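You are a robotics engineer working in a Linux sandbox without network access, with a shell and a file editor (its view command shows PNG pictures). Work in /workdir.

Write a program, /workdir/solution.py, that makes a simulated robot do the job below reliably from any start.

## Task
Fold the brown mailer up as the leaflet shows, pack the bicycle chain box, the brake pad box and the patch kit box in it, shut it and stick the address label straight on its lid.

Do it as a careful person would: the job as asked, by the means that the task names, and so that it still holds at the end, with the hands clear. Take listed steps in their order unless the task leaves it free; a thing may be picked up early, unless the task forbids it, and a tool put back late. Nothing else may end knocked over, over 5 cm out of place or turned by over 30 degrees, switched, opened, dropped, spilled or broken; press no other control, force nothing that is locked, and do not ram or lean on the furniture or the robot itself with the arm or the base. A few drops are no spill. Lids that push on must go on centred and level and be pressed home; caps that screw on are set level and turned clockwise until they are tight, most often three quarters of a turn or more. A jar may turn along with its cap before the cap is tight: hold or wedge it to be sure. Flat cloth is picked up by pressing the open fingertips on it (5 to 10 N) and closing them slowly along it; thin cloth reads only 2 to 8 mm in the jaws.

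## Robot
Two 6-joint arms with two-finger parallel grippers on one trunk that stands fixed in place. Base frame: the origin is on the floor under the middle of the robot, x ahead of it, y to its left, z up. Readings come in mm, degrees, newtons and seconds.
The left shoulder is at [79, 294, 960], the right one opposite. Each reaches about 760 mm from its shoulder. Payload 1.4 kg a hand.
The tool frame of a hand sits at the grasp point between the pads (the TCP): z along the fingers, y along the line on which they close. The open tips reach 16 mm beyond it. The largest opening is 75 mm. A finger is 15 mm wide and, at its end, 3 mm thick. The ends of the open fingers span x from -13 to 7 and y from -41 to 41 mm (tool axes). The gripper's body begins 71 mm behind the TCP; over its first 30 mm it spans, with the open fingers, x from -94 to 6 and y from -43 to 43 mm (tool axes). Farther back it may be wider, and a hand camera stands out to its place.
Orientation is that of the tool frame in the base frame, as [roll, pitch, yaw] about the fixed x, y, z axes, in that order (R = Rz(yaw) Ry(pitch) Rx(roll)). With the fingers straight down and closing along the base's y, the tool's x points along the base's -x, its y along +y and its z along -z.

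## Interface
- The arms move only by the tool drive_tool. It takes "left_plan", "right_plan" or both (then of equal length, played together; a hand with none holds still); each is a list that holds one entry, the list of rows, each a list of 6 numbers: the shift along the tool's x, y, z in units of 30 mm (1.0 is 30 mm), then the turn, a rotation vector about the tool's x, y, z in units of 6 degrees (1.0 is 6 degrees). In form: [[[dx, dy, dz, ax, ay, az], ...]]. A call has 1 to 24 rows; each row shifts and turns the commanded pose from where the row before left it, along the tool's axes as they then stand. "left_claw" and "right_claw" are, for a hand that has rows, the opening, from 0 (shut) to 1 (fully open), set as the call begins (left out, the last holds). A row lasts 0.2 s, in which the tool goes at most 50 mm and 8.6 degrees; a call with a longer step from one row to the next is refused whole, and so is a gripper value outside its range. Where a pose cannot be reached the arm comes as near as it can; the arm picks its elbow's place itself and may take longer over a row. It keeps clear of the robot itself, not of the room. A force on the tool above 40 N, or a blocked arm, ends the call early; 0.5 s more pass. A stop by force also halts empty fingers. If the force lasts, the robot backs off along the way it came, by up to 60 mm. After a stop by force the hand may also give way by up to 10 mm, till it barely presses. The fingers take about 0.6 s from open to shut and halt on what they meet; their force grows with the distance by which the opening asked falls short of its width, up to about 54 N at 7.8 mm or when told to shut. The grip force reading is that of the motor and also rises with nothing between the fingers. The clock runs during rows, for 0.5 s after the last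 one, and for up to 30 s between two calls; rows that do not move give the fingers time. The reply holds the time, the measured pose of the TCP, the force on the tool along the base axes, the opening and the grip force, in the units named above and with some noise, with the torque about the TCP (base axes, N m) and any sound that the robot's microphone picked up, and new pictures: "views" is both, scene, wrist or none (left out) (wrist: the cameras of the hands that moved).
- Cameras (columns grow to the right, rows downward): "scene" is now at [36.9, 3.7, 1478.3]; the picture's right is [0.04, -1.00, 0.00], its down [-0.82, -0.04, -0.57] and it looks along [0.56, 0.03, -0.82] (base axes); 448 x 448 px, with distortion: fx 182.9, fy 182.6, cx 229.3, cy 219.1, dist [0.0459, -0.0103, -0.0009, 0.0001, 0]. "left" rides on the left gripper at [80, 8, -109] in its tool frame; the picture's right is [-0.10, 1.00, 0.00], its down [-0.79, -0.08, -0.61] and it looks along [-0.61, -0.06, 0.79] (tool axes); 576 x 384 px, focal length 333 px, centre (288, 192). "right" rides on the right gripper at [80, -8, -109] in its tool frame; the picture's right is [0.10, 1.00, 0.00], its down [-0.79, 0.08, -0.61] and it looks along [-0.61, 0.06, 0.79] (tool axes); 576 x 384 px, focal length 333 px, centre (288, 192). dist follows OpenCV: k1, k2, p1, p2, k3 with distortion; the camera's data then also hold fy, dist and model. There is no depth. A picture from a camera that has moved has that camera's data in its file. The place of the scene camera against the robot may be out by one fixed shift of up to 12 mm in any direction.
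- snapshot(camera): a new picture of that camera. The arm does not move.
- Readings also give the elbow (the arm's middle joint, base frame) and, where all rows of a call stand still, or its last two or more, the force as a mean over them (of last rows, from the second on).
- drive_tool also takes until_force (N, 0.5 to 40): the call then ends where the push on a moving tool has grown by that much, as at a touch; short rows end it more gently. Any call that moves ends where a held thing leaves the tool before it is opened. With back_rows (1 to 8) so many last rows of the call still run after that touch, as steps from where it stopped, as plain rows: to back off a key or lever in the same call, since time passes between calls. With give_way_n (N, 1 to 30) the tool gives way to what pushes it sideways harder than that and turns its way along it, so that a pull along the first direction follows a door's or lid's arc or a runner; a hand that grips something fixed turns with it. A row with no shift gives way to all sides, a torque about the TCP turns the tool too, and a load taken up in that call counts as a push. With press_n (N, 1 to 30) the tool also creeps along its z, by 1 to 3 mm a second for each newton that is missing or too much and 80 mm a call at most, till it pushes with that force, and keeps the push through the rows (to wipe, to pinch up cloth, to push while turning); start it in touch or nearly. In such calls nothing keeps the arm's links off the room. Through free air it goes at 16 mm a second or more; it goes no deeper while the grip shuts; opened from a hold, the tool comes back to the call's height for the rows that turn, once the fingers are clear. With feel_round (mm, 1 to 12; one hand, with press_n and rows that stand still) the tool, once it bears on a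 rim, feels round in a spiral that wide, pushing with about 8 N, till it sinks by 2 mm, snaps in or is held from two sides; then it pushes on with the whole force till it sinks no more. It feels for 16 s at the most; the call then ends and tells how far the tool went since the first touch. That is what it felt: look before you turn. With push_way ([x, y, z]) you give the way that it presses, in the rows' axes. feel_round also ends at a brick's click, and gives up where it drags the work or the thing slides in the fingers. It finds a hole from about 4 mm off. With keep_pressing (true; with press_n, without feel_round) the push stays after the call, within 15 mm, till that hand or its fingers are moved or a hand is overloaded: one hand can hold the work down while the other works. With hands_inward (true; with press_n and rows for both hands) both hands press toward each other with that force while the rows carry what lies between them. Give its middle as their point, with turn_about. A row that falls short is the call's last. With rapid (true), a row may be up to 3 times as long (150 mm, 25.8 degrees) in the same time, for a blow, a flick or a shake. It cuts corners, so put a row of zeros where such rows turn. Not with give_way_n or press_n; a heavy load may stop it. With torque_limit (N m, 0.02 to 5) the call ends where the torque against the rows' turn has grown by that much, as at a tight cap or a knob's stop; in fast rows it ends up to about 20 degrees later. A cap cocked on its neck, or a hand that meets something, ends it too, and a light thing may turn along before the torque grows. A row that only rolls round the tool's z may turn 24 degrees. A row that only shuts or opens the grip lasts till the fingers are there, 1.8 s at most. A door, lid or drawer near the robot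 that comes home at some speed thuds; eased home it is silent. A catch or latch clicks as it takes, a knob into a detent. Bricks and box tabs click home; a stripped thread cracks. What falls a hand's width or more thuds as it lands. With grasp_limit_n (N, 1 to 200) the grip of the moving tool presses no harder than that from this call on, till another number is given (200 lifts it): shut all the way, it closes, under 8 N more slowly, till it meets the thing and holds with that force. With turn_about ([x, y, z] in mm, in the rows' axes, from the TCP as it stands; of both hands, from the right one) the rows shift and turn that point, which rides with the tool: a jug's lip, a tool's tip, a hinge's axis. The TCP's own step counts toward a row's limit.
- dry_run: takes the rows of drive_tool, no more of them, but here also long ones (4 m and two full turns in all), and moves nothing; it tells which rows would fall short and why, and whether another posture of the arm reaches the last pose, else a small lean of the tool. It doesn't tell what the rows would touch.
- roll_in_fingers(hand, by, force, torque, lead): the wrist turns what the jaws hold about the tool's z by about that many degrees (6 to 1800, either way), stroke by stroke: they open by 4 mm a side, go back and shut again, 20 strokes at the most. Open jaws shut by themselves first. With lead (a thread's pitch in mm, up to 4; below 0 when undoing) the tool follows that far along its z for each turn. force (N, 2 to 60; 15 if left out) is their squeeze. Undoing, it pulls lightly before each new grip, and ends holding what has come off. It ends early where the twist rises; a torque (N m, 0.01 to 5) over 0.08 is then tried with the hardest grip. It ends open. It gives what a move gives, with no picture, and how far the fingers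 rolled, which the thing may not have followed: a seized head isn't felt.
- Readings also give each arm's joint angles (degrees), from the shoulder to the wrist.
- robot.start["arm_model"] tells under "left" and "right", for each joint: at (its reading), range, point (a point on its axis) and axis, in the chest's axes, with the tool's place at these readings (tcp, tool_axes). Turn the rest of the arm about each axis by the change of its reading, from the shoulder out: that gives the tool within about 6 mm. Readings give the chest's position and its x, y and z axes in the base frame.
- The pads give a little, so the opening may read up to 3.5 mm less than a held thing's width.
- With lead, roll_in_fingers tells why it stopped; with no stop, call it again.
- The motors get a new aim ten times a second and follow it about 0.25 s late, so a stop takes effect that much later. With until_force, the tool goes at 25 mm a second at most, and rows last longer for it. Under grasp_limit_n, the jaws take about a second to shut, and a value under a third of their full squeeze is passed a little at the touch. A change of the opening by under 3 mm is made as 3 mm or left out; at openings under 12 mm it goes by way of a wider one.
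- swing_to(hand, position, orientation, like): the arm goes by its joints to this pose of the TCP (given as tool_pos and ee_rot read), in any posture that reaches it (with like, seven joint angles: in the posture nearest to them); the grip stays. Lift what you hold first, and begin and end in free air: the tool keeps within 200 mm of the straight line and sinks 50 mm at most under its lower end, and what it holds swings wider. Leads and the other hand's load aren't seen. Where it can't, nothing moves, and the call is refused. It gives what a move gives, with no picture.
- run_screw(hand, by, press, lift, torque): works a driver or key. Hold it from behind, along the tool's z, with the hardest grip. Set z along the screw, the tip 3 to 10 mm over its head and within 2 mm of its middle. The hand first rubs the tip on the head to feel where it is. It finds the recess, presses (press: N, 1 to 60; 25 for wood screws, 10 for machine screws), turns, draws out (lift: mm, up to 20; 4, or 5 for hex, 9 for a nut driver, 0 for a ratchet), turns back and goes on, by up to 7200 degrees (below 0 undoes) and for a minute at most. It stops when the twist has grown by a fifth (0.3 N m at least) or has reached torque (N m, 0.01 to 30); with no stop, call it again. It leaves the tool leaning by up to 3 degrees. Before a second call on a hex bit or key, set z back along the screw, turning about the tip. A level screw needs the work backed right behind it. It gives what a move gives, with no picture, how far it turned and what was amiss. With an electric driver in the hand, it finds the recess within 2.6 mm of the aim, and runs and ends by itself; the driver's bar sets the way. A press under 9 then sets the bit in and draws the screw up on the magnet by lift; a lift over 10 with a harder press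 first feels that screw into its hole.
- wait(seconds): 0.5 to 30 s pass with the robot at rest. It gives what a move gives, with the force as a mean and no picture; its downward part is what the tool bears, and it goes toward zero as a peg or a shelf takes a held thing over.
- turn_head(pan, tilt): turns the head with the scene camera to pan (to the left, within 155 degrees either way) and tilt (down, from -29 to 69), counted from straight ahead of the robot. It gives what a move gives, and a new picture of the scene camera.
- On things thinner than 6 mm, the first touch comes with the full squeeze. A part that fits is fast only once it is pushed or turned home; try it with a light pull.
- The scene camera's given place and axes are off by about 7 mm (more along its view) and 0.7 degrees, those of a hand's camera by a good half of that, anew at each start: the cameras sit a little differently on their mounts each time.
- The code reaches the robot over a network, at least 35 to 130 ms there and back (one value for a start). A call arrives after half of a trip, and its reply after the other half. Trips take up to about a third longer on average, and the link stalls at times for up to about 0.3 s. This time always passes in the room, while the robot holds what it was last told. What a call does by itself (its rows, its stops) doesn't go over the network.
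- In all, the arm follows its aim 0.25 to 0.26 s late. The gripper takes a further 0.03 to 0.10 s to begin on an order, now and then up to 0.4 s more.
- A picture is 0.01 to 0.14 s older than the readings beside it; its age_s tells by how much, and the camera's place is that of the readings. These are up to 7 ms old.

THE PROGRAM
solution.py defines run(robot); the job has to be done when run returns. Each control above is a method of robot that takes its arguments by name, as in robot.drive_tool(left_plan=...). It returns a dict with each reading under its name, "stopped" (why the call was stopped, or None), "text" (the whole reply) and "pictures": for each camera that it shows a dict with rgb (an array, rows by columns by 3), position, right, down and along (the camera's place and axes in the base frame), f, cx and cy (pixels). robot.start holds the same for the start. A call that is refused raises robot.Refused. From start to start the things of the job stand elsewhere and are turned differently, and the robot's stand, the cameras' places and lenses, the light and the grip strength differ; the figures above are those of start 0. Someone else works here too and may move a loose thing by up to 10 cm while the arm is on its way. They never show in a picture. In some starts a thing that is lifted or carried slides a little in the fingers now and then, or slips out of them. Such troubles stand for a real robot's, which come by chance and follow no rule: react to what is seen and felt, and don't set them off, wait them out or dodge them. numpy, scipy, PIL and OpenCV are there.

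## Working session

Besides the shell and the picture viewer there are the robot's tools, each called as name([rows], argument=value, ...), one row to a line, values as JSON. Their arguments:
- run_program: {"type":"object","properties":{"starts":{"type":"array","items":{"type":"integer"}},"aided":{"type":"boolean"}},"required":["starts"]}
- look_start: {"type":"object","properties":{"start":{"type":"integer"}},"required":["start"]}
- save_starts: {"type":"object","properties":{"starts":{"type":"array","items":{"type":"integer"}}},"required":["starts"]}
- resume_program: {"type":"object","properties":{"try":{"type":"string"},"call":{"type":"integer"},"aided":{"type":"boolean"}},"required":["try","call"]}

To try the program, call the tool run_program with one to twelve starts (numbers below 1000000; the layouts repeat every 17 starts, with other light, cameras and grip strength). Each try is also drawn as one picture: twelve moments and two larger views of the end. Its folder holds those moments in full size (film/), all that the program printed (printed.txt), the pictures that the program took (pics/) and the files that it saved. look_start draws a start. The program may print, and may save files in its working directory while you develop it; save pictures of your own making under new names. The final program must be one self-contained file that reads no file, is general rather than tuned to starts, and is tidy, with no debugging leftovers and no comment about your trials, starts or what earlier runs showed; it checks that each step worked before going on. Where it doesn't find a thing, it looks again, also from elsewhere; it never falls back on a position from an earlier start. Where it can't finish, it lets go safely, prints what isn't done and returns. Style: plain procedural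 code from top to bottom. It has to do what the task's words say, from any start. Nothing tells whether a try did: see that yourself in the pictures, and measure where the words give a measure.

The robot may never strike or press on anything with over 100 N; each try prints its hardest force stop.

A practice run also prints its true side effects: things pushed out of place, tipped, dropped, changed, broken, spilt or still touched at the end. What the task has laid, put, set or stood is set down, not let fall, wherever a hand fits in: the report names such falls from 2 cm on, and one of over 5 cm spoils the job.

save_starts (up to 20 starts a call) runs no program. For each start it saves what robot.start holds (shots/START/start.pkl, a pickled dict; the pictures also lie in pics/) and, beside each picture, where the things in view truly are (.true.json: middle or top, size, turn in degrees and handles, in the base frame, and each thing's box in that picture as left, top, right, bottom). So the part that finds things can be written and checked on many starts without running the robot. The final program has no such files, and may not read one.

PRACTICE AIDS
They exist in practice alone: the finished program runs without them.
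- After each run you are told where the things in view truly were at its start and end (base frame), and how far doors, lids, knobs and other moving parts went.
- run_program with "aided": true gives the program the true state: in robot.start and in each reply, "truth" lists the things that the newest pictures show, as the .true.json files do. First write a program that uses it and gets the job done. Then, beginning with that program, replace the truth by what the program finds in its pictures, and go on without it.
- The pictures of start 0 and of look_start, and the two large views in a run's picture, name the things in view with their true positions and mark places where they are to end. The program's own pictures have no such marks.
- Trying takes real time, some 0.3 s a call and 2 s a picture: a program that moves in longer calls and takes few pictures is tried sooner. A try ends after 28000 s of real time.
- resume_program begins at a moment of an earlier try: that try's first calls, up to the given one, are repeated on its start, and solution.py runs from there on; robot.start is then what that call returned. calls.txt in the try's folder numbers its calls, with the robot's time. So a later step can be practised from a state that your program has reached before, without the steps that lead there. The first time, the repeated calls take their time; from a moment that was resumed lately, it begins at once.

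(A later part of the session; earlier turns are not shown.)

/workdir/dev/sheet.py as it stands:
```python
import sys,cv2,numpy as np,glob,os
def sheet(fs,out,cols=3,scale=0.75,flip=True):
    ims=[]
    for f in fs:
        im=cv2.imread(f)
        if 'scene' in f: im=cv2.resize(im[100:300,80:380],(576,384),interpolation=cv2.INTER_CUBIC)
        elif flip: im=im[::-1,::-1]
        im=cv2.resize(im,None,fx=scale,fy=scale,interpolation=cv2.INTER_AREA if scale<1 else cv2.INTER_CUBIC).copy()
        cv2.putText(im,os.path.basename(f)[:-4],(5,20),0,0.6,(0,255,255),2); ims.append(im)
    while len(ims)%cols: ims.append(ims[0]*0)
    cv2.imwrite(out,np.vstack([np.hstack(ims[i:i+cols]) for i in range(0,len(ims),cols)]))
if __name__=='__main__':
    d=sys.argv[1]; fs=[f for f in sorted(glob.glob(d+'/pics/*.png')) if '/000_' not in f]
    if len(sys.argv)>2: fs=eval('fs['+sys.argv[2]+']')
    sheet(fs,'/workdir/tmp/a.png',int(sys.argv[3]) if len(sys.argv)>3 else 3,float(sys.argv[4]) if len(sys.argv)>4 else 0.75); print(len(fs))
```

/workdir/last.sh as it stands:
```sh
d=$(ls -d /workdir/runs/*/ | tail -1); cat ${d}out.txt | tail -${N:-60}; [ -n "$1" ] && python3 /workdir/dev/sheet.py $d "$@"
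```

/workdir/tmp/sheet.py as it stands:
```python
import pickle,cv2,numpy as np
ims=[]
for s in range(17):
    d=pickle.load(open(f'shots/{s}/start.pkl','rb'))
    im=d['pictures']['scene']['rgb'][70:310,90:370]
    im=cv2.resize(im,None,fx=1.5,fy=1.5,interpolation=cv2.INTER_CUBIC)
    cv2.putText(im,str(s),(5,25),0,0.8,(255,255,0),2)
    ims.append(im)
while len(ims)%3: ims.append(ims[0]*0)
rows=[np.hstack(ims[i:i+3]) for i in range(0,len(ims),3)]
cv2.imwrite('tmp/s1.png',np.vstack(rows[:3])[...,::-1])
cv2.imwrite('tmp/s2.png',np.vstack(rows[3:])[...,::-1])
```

resume_program(try="024_start2", call=95, aided=true)

```text
start 2: the program ran to its end; ended at 129 s after 13 calls; force stops 0; side effects: spares mailer front is still touched; picture: runs/025_start2/film.png
truly, at the start (base frame, mm): brown mailer middle [465.0, -18.0, 751.0], turned -94.0 degrees; bicycle chain box middle [426.0, 272.0, 760.0], turned 103.0 degrees; brown mailer inside top [469.0, -19.0, 753.0], turned -94.0 degrees; patch kit box middle [453.0, -437.0, 760.0], turned 0.0 degrees; address label middle [599.0, -314.0, 826.0], turned -80.0 degrees; brown mailer right front ear middle [382.0, -118.0, 751.0], turned to -0.0 degrees (shut 90.0, open 0.0); brown mailer right inner wall middle [452.0, -195.0, 751.0], turned to -0.0 degrees (shut 90.0, open 0.0); brown mailer right wall top middle [454.0, -165.0, 751.0], turned to -0.0 degrees (shut 90.0, open 0.0); brown mailer left front ear middle [398.0, 93.0, 751.0], turned to -0.0 degrees (shut 90.0, open 0.0); brown mailer right outer wall middle [456.0, -134.0, 751.0], turned to -0.0 degrees (shut 90.0, open 0.0); brown mailer front wall middle [389.0, -13.0, 751.0], turned to 0.0 degrees (shut 90.0, open 0.0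); brown mailer left outer wall middle [474.0, 97.0, 751.0], turned to -0.0 degrees (shut 90.0, open 0.0); brown mailer left wall top middle [476.0, 128.0, 751.0], turned to -0.0 degrees (shut 90.0, open 0.0); brown mailer left inner wall middle [478.0, 158.0, 751.0], turned to -0.0 degrees (shut 90.0, open 0.0); brown mailer right back ear middle [532.0, -130.0, 751.0], turned to 0.0 degrees (shut 90.0, open 0.0); brown mailer left back ear middle [548.0, 82.0, 751.0], turned to 0.0 degrees (shut 90.0, open 0.0)
truly, at the end (base frame, mm): brown mailer middle [415.0, 10.0, 752.0], turned -91.0 degrees; bicycle chain box middle [426.0, 272.0, 760.0], turned 103.0 degrees; brown mailer inside top [419.0, 10.0, 754.0], turned -91.0 degrees; brake pad box middle [596.0, 279.0, 759.0], turned 172.0 degrees; patch kit box middle [453.0, -437.0, 760.0], turned 0.0 degrees; address label middle [599.0, -314.0, 826.0], turned -80.0 degrees; brown mailer front wall middle [352.0, 11.0, 776.0], turned to 58.8 degrees (shut 90.0, open 0.0); brown mailer left front ear middle [355.0, 117.0, 775.0], turned to 0.0 degrees (shut 90.0, open 0.0); brown mailer left outer wall middle [417.0, 126.0, 753.0], turned to 0.9 degrees (shut 90.0, open 0.0); brown mailer lid middle [564.0, 7.0, 775.0], turned to -2.1 degrees (shut 90.0, open 0.0); brown mailer right lid wing middle [562.0, -90.0, 775.0], turned to 0.1 degrees (shut 90.0, open 0.0); brown mailer left wall top middle [418.0, 157.0, 753.0], turned to -0.0 degrees (shut 90.0, open 0.0); brown mailer back wall middle [491.0, 8.0, 758.0], turned to 14.9 degrees (shut 90.0, open 0.0); brown mailer tuck flap middle [633.0, 5.0, 790.0], turned to -0.0 degrees (shut 90.0, open 0.0); brown mailer right back ear middle [487.0, -98.0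, 758.0], turned to 0.1 degrees (shut 90.0, open 0.0); brown mailer left inner wall middle [419.0, 187.0, 753.0], turned to -0.0 degrees (shut 90.0, open 0.0)
truly, parts that move: brown mailer right front ear turns from 90 (shut) to 0 (open) degrees: -0 at the start, -0 to -0 on the way, 0 at the end; brown mailer right inner wall turns from 90 (shut) to 0 (open) degrees: -0 at the start, -0 to -0 on the way, -0 at the end; brown mailer right wall top turns from 90 (shut) to 0 (open) degrees: -0 at the start, -0 to -0 on the way, -0 at the end; brown mailer left front ear turns from 90 (shut) to 0 (open) degrees: -0 at the start, -0 to -0 on the way, 0 at the end; brown mailer right outer wall turns from 90 (shut) to 0 (open) degrees: -0 at the start, -0 to 2.1 on the way, 1.1 at the end; brown mailer front wall turns from 90 (shut) to 0 (open) degrees: 0 at the start, 0 to 58.8 on the way, 58.8 at the end; brown mailer left outer wall turns from 90 (shut) to 0 (open) degrees: -0 at the start, -0 to 1.9 on the way, 0.9 at the end; brown mailer left wall top turns from 90 (shut) to 0 (open) degrees: -0 at the start, -0 to -0 on the way, -0 at the end
```

```bash
cd /workdir && sh last.sh
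```

```text
40 [ 27.5 153.7  95.2] [ 2.6 -4.2  0.2] bw=39 fw=59 l=1 low=1 B[415  10 752] -91 t1
[('l', 0.6), ('bw', 39.2)]
30 [ 29.  165.1  68.3] [-2.9  6.2  0.1] bw=30 fw=59 l=-1 low=1 B[415  10 752] -91 t1
[('l', -0.6), ('bw', 30.5)]
20 [ 29.1 174.6  48.5] [-2.3  4.3 -1.4] bw=21 fw=59 l=-2 low=1 B[415  10 752] -91 t1
[('l', -1.7), ('bw', 21.3)]
10 [ 29.3 180.7  24.4] [-0.6  1.8 -1.2] bw=11 fw=59 l=-3 low=1 B[415  10 752] -91 t1
[('l', -2.6), ('bw', 10.6)]
3 [ 29.  183.6   9.5] [-3.3  6.9 -2. ] bw=4 fw=59 l=-3 low=1 B[415  10 752] -91 t1
[('l', -2.6), ('bw', 3.9)]
off [ 31.6 127.1 109. ] [ 2.3 -4.8  0.8] bw=15 fw=59 l=-2 low=1 B[415  10 752] -91 t1
```

```bash
cd /workdir; ls; ls dev runs; wc -l dev/*.py; cat build.sh last.sh
```

```text
__pycache__
build.sh
dev
last.sh
pics
runs
shots
solution.py
start0
tmp
dev:
base.py
core.py
e1.py
e10.py
e11.py
e12.py
e13.py
e14.py
e15.py
e16.py
e17.py
e18.py
e2.py
e3.py
e4.py
e5.py
e6.py
e7.py
e8.py
e9.py
kin.py
log.py
mailer.py
plan.py
sheet.py
skills.py
vis.py

runs:
002_start1
003_start16
004_start16
005_start1
005_start15
005_start16
006_start1
007_start1
008_start1
009_start2
010_start2
011_start2
012_start2
013_start2
014_start2
015_start2
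016_start2
017_start2
018_start2
019_start2
020_start2
021_start2
022_start2
023_start2
024_start2
025_start2
   48 dev/base.py
  204 dev/core.py
   29 dev/e1.py
   19 dev/e10.py
   32 dev/e11.py
   33 dev/e12.py
   20 dev/e13.py
   21 dev/e14.py
   16 dev/e15.py
   19 dev/e16.py
   19 dev/e17.py
    7 dev/e18.py
   22 dev/e2.py
   19 dev/e3.py
   35 dev/e4.py
   27 dev/e5.py
   15 dev/e6.py
   30 dev/e7.py
   38 dev/e8.py
   28 dev/e9.py
   18 dev/kin.py
   22 dev/log.py
   23 dev/mailer.py
   72 dev/plan.py
   15 dev/sheet.py
   41 dev/skills.py
   79 dev/vis.py
  951 total
cd /workdir; cat dev/base.py dev/vis.py dev/core.py dev/mailer.py dev/skills.py "$@" dev/log.py > solution.py; python3 -m py_compile solution.py
d=$(ls -d /workdir/runs/*/ | tail -1); cat ${d}out.txt | tail -${N:-60}; [ -n "$1" ] && python3 /workdir/dev/sheet.py $d "$@"
```

```bash
cd /workdir; cat dev/base.py dev/core.py
```

```text
import numpy as np, pickle, cv2, math
from scipy.spatial.transform import Rotation as Rot
from scipy.optimize import least_squares
np.set_printoptions(precision=1, suppress=True, linewidth=160)
def cs(a): a = math.radians(a); return math.cos(a), math.sin(a)
def rx(a): c, s = cs(a); return np.array([[1, 0, 0], [0, c, -s], [0, s, c]])
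def ry(a): c, s = cs(a); return np.array([[c, 0, s], [0, 1, 0], [-s, 0, c]])
def rz(a): c, s = cs(a); return np.array([[c, -s, 0], [s, c, 0], [0, 0, 1]])
def eul(R): return Rot.from_matrix(R).as_euler('xyz', degrees=True).tolist()
def mat(e): return Rot.from_euler('xyz', e, degrees=True).as_matrix()
DOWN = np.diag([-1., 1, -1])
KP = {'left': np.array([[60,300,919],[80,300,960],[80,300,1224],[20,300,1469],[20,300,1543],[20,300,1543.]]),
      'right': np.array([[60,-300,919],[80,-300,960],[80,-300,1224],[20,-300,1469],[20,-300,1543],[20,-300,1543.]])}
KA = {'left': np.array([[0,0,-1],[0,1,0],[0,1,0],[0,1,0],[-1,0,0],[0,1,0.]]),
      'right': np.array([[0,0,1],[0,1,0],[0,1,0],[0,1,0],[1,0,0],[0,1,0.]])}
KT = {'left': (np.array([64,133.7,1543.]), np.array([[1,0,0],[0,0,-1],[0,1,0.]])),
      'right': (np.array([64,-133.7,1543.]), np.array([[1,0,0],[0,0,1],[0,-1,0.]]))}
QLO = np.array([-148,-88,2,-88,2,-118.]); QHI = np.array([173,118,175,88,178,118.])
def rod(a, t):
    K = np.array([[0,-a[2],a[1]],[a[2],0,-a[0]],[-a[1],a[0],0]])
    return np.eye(3)+np.sin(t)*K+(1-np.cos(t))*K@K
def fk(h, q, full=False):
    R = np.eye(3); t = np.zeros(3); P=[]; A=[]
    for i in range(6):
        p = R@KP[h][i]+t; a = R@KA[h][i]; P.append(p); A.append(a)
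        M = rod(a, np.radians(q[i])); R = M@R; t = M@(t-p)+p
    if full: return R@KT[h][0]+t, R@KT[h][1], np.array(P), np.array(A)
    return R@KT[h][0]+t, R@KT[h][1]
def ik(h, p, R):
    """Closed form, elbow up.  Returns joint angles (deg) or None."""
    s = 1 if h == 'left' else -1
    w = np.asarray(p, float) - 166.3*R[:, 2] - 44*R[:, 0]
    d = w - np.array([60, 300*s, 960]); az = np.arctan2(d[1], d[0]); r = np.hypot(d[0], d[1]) - 20
    Z = rod([0, 0, 1.], -az); z = Z@R[:, 2]
    q6 = np.arccos(np.clip(-s*z[1], -1, 1)); ph = np.arctan2(z[0], z[2]) % (2*np.pi)
    if ph > 1.6*np.pi: ph -= 2*np.pi
    r -= 74*np.sin(ph); hz = d[2] - 74*np.cos(ph)
    l1 = 264; l2 = np.hypot(60, 245); D = np.hypot(r, hz); c = (D*D-l1*l1-l2*l2)/(2*l1*l2)
    if abs(c) > 1: return None
    e = np.arccos(c); q2 = np.arctan2(r, hz) - np.arctan2(l2*np.sin(e), l1+l2*np.cos(e)); q4 = e + np.arctan2(60, 245)
    q = np.degrees([-s*az, q2, q4, ph-q2-q4, q6, 0])
    R0 = rz(math.degrees(az))@ry(math.degrees(ph))@rx(-s*q[4])@KT[h][1]; M = R0.T@R
    q[5] = np.degrees(np.arctan2(M[1, 0], M[0, 0]))*(-s)
    return q
def margin(h, p, R):
    q = ik(h, p, R)
    return -99 if q is None else float(np.min(np.minimum(q-QLO, QHI-q)))
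def q6(r, h): return np.delete(np.array(r[h+'_joint angles'], float), 2)
TABLE = 750.; CARD = 3.
HANDS = ('left', 'right')
SIDE = {'left': 1, 'right': -1}
S = {}
def unit(v): v = np.asarray(v, float); return v/np.linalg.norm(v)
def rv(R): return Rot.from_matrix(R).as_rotvec()
def ex(w): return Rot.from_rotvec(w).as_matrix()
def P(*a): print(*a, file=S['out'], flush=True)
def begin(robot):
    S.update(robot=robot, read=robot.start, cal={h: np.zeros(15) for h in HANDS}, views=[], tips={h: [] for h in HANDS}, out=open('out.txt', 'w'))
    S['cmd'] = {h: read_pose(h) for h in HANDS}
def read_pose(h): return np.array(S['read'][h+'_tool_pos'], float), mat(S['read'][h+'_ee_rot'])
def shifted(h, p, R, off):
    q = ik(h, p, R)
    if q is None: q = q6(S['read'], h); p0, R0 = fk(h, q); p1, R1 = fk(h, q+off); return p+p1-p0, R1@R0.T@R
    return fk(h, q+off)
def pose(h):
    q = q6(S['read'], h); p0, R0 = fk(h, q); p1, R1 = fk(h, q+S['cal'][h][:6]); p, R = read_pose(h)
    return p+p1-p0+S['cal'][h][12:], R1@R0.T@R
def to_cmd(h, p, R): return shifted(h, p-S['cal'][h][12:], R, -S['cal'][h][:6])
def aim(h): p, R = shifted(h, *S['cmd'][h], S['cal'][h][:6]); return p+S['cal'][h][12:], R
def camera(h, p, R, cal):
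    return R@MOUNT[h][1]@ex(np.radians(cal[9:12])), p+R@(MOUNT[h][0]+cal[6:9])
def note(r):
    if 'time' in r: S['read'] = r
    return r
def swing(h, p, R):
    pc, Rc = to_cmd(h, np.array(p, float), R)
    r = note(S['robot'].swing_to(hand=h, position=pc.tolist(), orientation=eul(Rc)))
    S['cmd'][h] = read_pose(h) if r['stopped'] else (pc, Rc)
    if r['stopped']: P('STOP', r['stopped'])
    return r
def between(a, b, t): return a[0]+(b[0]-a[0])*t, a[1]@ex(rv(a[1].T@b[1])*t)
def drive(cmds, claw=None, **kw):
    """cmds: hand -> list of commanded poses, one a row"""
    n = max(len(c) for c in cmds.values()); last = {k: kw.pop(k) for k in ('views',) if k in kw}
    for i in range(0, n, 24):
        args = dict(kw); ends = {}
        for h, c in cmds.items():
            c = (c+[c[-1]]*n)[i:min(n, i+24)]; rows = []; p, R = S['cmd'][h]
            for p1, R1 in c:
                rows.append(np.r_[R.T@(p1-p)/30, np.degrees(rv(R.T@R1))/6].tolist()); p, R = p1, R1
            args[h+'_plan'] = [rows]; ends[h] = (p, R)
            if claw and h in claw and i == 0: args[h+'_claw'] = float(np.clip(claw[h]/75, 0, 1))
        if i+24 >= n: args.update(last)
        r = note(S['robot'].drive_tool(**args)); S['cmd'].update(ends)
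        if r['stopped'] or 'short' in r['text']:
            P('STOP', r['stopped'], [l for l in r['text'].split('\n') if 'short' in l])
            for h in cmds: S['cmd'][h] = read_pose(h)
            break
    return r
def go(paths, step=25., turn=7., claw=None, rest=0, **kw):
    """paths: hand -> list of true poses; hands pass their waypoints together"""
    n = max(len(w) for w in paths.values()); out = {h: [] for h in paths}; cur = {h: aim(h) for h in paths}
    for i in range(n):
        nxt = {h: (np.array(w[min(i, len(w)-1)][0], float), w[min(i, len(w)-1)][1]) for h, w in paths.items()}
        k = int(np.ceil(max(max(np.linalg.norm(nxt[h][0]-cur[h][0])/step, np.degrees(np.linalg.norm(rv(cur[h][1].T@nxt[h][1])))/turn, 1e-6) for h in paths)))
        for h in paths: out[h] += [to_cmd(h, *between(cur[h], nxt[h], (j+1)/k)) for j in range(k)]
        cur = nxt
    for h in paths: out[h] += [out[h][-1]]*rest
    return drive(out, claw, **kw)
def grip(claw, rows=2, **kw): return drive({h: [S['cmd'][h]]*rows for h in claw}, claw, **kw)
def settle(goals, tol=0.8, tries=3):
    for _ in range(tries):
        todo = {}
        for h, (p, R) in goals.items():
            pm, Rm = pose(h); pa, Ra = aim(h)
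            if np.linalg.norm(p-pm) > tol: todo[h] = [(pa+(p-pm), R@Rm.T@Ra)]
        if not todo: break
        go(todo)
def photo(h): 
    r = S['robot'].snapshot(camera=h); S['truth'] = r.get('truth'); return r['pictures'][h]
def box_frame(b=None):
    b = S['box'] if b is None else b
    return rz(b[2]), np.array([b[0], b[1], TABLE+CARD])
def W(x, y, z=0.):
    Rm, tm = box_frame(); return Rm@np.array([x, y, z-CARD], float)+tm
def survey(h, pic=None):
    pic = photo(h) if pic is None else pic; t = find_tips(pic, h, S['read'][h+'_width'])
    if t is not None: S['tips'][h].append((S['read'][h+'_width'], t, pic))
    R, c = camera(h, *pose(h), S['cal'][h]); Rm, tm = box_frame(); f = fit_flat(pic, R, c, Rm, tm)
    if f is None or len(f[2]) < 60: P('no fit'); return False
    q = q6(S['read'], h); p0, R0 = fk(h, q); p, Rr = read_pose(h)
    T = np.eye(6); T[3:, 3:] = Rm.T
    cov = T@f[7]@T.T+np.diag([np.radians(.15)**2]*3+[.6**2]*3)
    S['views'].append(dict(h=h, q=q, dp=p-p0, dR=R0.T@Rr, R=Rm.T@f[0], c=Rm.T@(f[1]-tm), white=np.linalg.inv(np.linalg.cholesky(cov)), lay=S['lay']))
    P('view', h, len(f[2]), np.round(np.median(abs(f[2])), 2), t is not None)
    return True
def calibrate():
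    lays = sorted({v['lay'] for v in S['views']}); S['lays'][S['lay']] = S['box']
    sig = np.array([.5, .5, .5, 2.5, 2.5, 2.5, 3, 3, 3, .35, .35, .35, 5, 5, 4])
    def res(x):
        cal = {'left': x[:15], 'right': x[15:30]}; out = [x[:30]/np.tile(sig, 2)]
        for v in S['views']:
            h = v['h']; i = 30+3*lays.index(v['lay']); Rm, tm = box_frame(x[i:i+3])
            p, R = fk(h, v['q']+cal[h][:6]); Rc, c = camera(h, p+v['dp']+cal[h][12:], R@v['dR'], cal[h])
            out.append(v['white']@np.r_[rv(v['R'].T@Rm.T@Rc), Rm.T@(c-tm)-v['c']])
        for h in HANDS:
            Rc, c = camera(h, np.zeros(3), np.eye(3), cal[h])
            for w, t, pic in S['tips'][h]: out.append((project(pic, Rc, c, tip_points(w))-t).ravel()/.6)
        return np.concatenate(out)
    s = least_squares(res, np.concatenate([S['cal']['left'], S['cal']['right']]+[S['lays'][k] for k in lays]), loss='soft_l1', f_scale=2)
    S['cal'] = {'left': s.x[:15], 'right': s.x[15:30]}
    for i, k in enumerate(lays): S['lays'][k] = s.x[30+3*i:33+3*i]
    S['box'] = S['lays'][S['lay']]
    P('cal', s.x[:15], s.x[15:30], S['box'], 'rms', np.round(np.sqrt(np.mean(s.fun**2)), 2))
def hand_R(z, y):
    z = unit(z); y = unit(np.array(y, float)-z*(np.array(y, float)@z)); return np.array([np.cross(y, z), y, z]).T
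def view_pose(h, target, yaw, pitch, roll, dist):
    s = SIDE[h]; R = rz(-s*yaw)@ry(-pitch)@rx(s*roll)@DOWN
    return np.array(target)-R@unit([-0.42, 0, 0.9])*dist-R@MOUNT[h][0], R
PARK = {'left': (np.array([230., 300, 960]), rz(-30)@DOWN), 'right': (np.array([230., -300, 960]), rz(30)@DOWN)}
def survey_all():
    for h in HANDS:
        for k, (yaw, pitch, roll, dist) in enumerate([(0, 5, 0, 350), (75, 5, 0, 330), (10, 15, -30, 330), (45, 25, 15, 320)]):
            for extra in (0, 5, 10, 15, 20, 25):
                p, R = view_pose(h, W(0, 15), yaw, pitch+extra, roll, dist)
                if margin(h, p, R) > 5: break
            p[2] = max(p[2], 860)
            swing(h, p, R); grip({h: 75 if k in (0, 3) else 0}, 3); survey(h)
        calibrate(); swing(h, *PARK[h])
def truth(names=None, cam='scene'):
    r = S['robot'].snapshot(camera=cam); T = r.get('truth') or []
    return ' '.join('%s=%s' % (''.join(w[0] for w in t['name'].split()[2:]), round(t['now'])) if 'now' in t else 'BOX%s %s t%s' % (t['centre'], t['yaw'], t['tilt']) for t in T if t['name'].startswith('brown mailer') and 'centre' in t)
def restore(robot, path):
    begin(robot); S.update(pickle.load(open(path, 'rb'))); S['read'] = robot.start
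def keep(name):
    pickle.dump({k: v for k, v in S.items() if k not in ('robot', 'out')}, open(name+'.pkl', 'wb')); P('KEEP', name, S.get('base', 0)+len(S['robot'].log)-1)
def M(p): Rm, tm = box_frame(); return Rm.T@(np.array(p)-tm)+[0, 0, CARD]
def BR(): return rz(S['box'][2])
def TIP(w=0, s=0): return np.array([0., s*(w/2+1.7), 16.])
def place(pt, R, tip=TIP()): return W(*pt)-R@tip, R
def where(h, tip=TIP()): p, R = pose(h); return M(p+R@tip)
def HR(h, yaw=0, pitch=0, roll=0):
    """yaw 0: body toward the lid, jaws across; yaw>0 body turns to the far side; pitch>0 fingers lean to the body's side; roll>0 fingers lean to the far side"""
    s = SIDE[h]; return BR()@rz(90-s*yaw)@ry(-pitch)@rx(-s*roll)@DOWN
def put(h, pt, R, tip=TIP()): return place((-SIDE[h]*pt[0], pt[1], pt[2]), R, tip)
def got(h, tip=TIP()): return where(h, tip)*[-SIDE[h], 1, 1]
def other(h): return 'right' if h == 'left' else 'left'
def capsules(h, p, R):
    q = ik(h, p, R)
    if q is None: return None
    _, _, J, _ = fk(h, q, True); T = lambda *v: p+R@np.array(v, float)
    return [(J[1], J[2], 45), (J[2], J[3], 42), (J[3], J[4], 42), (J[4], T(-44, 0, -110), 36), (T(-78, 26, -86), T(-8, 26, -86), 20), (T(-78, -26, -86), T(-8, -26, -86), 20),
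            (T(0, 0, 5), T(-25, 0, -60), 10), (T(-20, 0, -112), T(80, 0, -112), 16)]
def beads(caps):
    t = np.linspace(0, 1, 9)[:, None]
    return np.vstack([a+(b-a)*t for a, b, r in caps]), np.repeat([r for a, b, r in caps], 9)
def gap(A, B):
    a, ra = beads(capsules('left', *A)); b, rb = beads(capsules('right', *B))
    return (np.linalg.norm(a[:, None]-b, axis=2)-ra[:, None]-rb).min()
STIFF = np.array([80, 80, 80, 10.5, 10.5, 10.5]); STICK = np.array([.2, .3, .2, .3, .3, .3])
def pushing(h, pR, F, tip=TIP()):
    """the aim that makes the tip, resting at this pose, push with F"""
    p, R = pR; q = ik(h, p, R); _, _, J, A = fk(h, q, True)
    dq = np.degrees(np.einsum('ij,ij->i', A, np.cross((p+R@tip-J)/1000, F))/STIFF)
    return fk(h, q+dq+STICK*np.tanh(dq/.2))
def angles(T, only=None):
    d = {''.join(w[0] for w in t['name'].split()[2:]): round(t['now']) for t in T or [] if t['name'].startswith('brown mailer') and 'now' in t}
    b = [t for t in T or [] if t['name'] == 'brown mailer']
    return ' '.join('%s=%d' % (k, v) for k, v in sorted(d.items()) if (v if only is None else k in only))+(' B%s %d t%d' % (np.array(b[0]['centre']).astype(int), b[0]['yaw'], b[0]['tilt']) if b else '')
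def seen(h, tip):
    pic = photo(h); p, R = pose(h); Rc, c = camera(h, p, R, S['cal'][h]); f = fit_flat(pic, Rc, c, *box_frame())
    if f is None: return None
    Rt = f[0]@(R.T@Rc).T; return M(f[1]-Rt@(R.T@(c-p))+Rt@tip)*[-SIDE[h], 1, 1]
def hold(h, pt, o, force=20., up=50):
    R = HR(h, *o); hp = put(h, pt, R)
    go({h: [put(h, (pt[0], pt[1], pt[2]+up), R)]}, claw={h: 0})
    go({h: [put(h, (pt[0], pt[1], pt[2]+8), R), hp, pushing(h, hp, [0, 0, -force])]}, step=8, rest=1); S['held', h] = (pt, R)
def unhold(h, up=50):
    pt, R = S['held', h]; go({h: [put(h, pt, R), put(h, (pt[0], pt[1], pt[2]+up), R)]}, step=12)
def retruth(cam):
    photo(cam); b = [t for t in S['truth'] if t['name'] == 'brown mailer']
    if b: S['box'] = np.array([b[0]['centre'][0], b[0]['centre'][1], b[0]['yaw']])+S['gauge']
    P('box', S['box'], angles(S['truth']))
def MIR(h): return np.diag([-SIDE[h], 1., 1])
def hand(h, z, x):
    """orientation from the fingers' direction and the camera's side, in the hand's mirrored mailer frame"""
    z = unit(BR()@MIR(h)@np.array(z, float)); x = BR()@MIR(h)@np.array(x, float); x = unit(x-z*(x@z))
    return np.array([x, np.cross(z, x), z]).T
def vec(h, v): return BR()@MIR(h)@np.array(v, float)
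def finger(h, R, w, side): return TIP(w, np.sign(R[:, 1]@vec(h, side)))
def force(h): return MIR(h)@BR().T@-np.array(S['read'][h+'_wrist_force'])
def C(a): return math.cos(math.radians(a))
def Sn(a): return math.sin(math.radians(a))
def again(robot, run, call):
    begin(robot); S.update(pickle.loads(pickle.load(open('/workdir/runs/%s/states.pkl' % run, 'rb'))[call])); S['base'] = call
    if 'time' in robot.start: S['read'] = robot.start
def mark(name): P('MARK', name, S.get('base', 0)+len(S['robot'].log)-1)
def true(key):
    return [t['now'] for t in S['truth'] if 'now' in t and ''.join(w[0] for w in t['name'].split()[2:]) == key][0]
def lag(h):
    """how far the joints trail their command, degrees"""
    return ik(h, *S['cmd'][h])-ik(h, *read_pose(h))
def led(h, pR, d):
    q = ik(h, *pR)
    if q is None: raise RuntimeError('out of reach %s %s' % (h, M(pR[0])))
    return fk(h, q+d)
def track(h, poses, gain=1., most=(4, 6, 5, 16, 14, 8), **kw):
    """follows the poses one by one, leading the command by the lag that the load causes"""
    for pR in poses:
        r = go({h: [led(h, pR, np.clip(lag(h)*gain, -np.array(most), most))]}, **kw)
        if r['stopped']: break
    return r
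```

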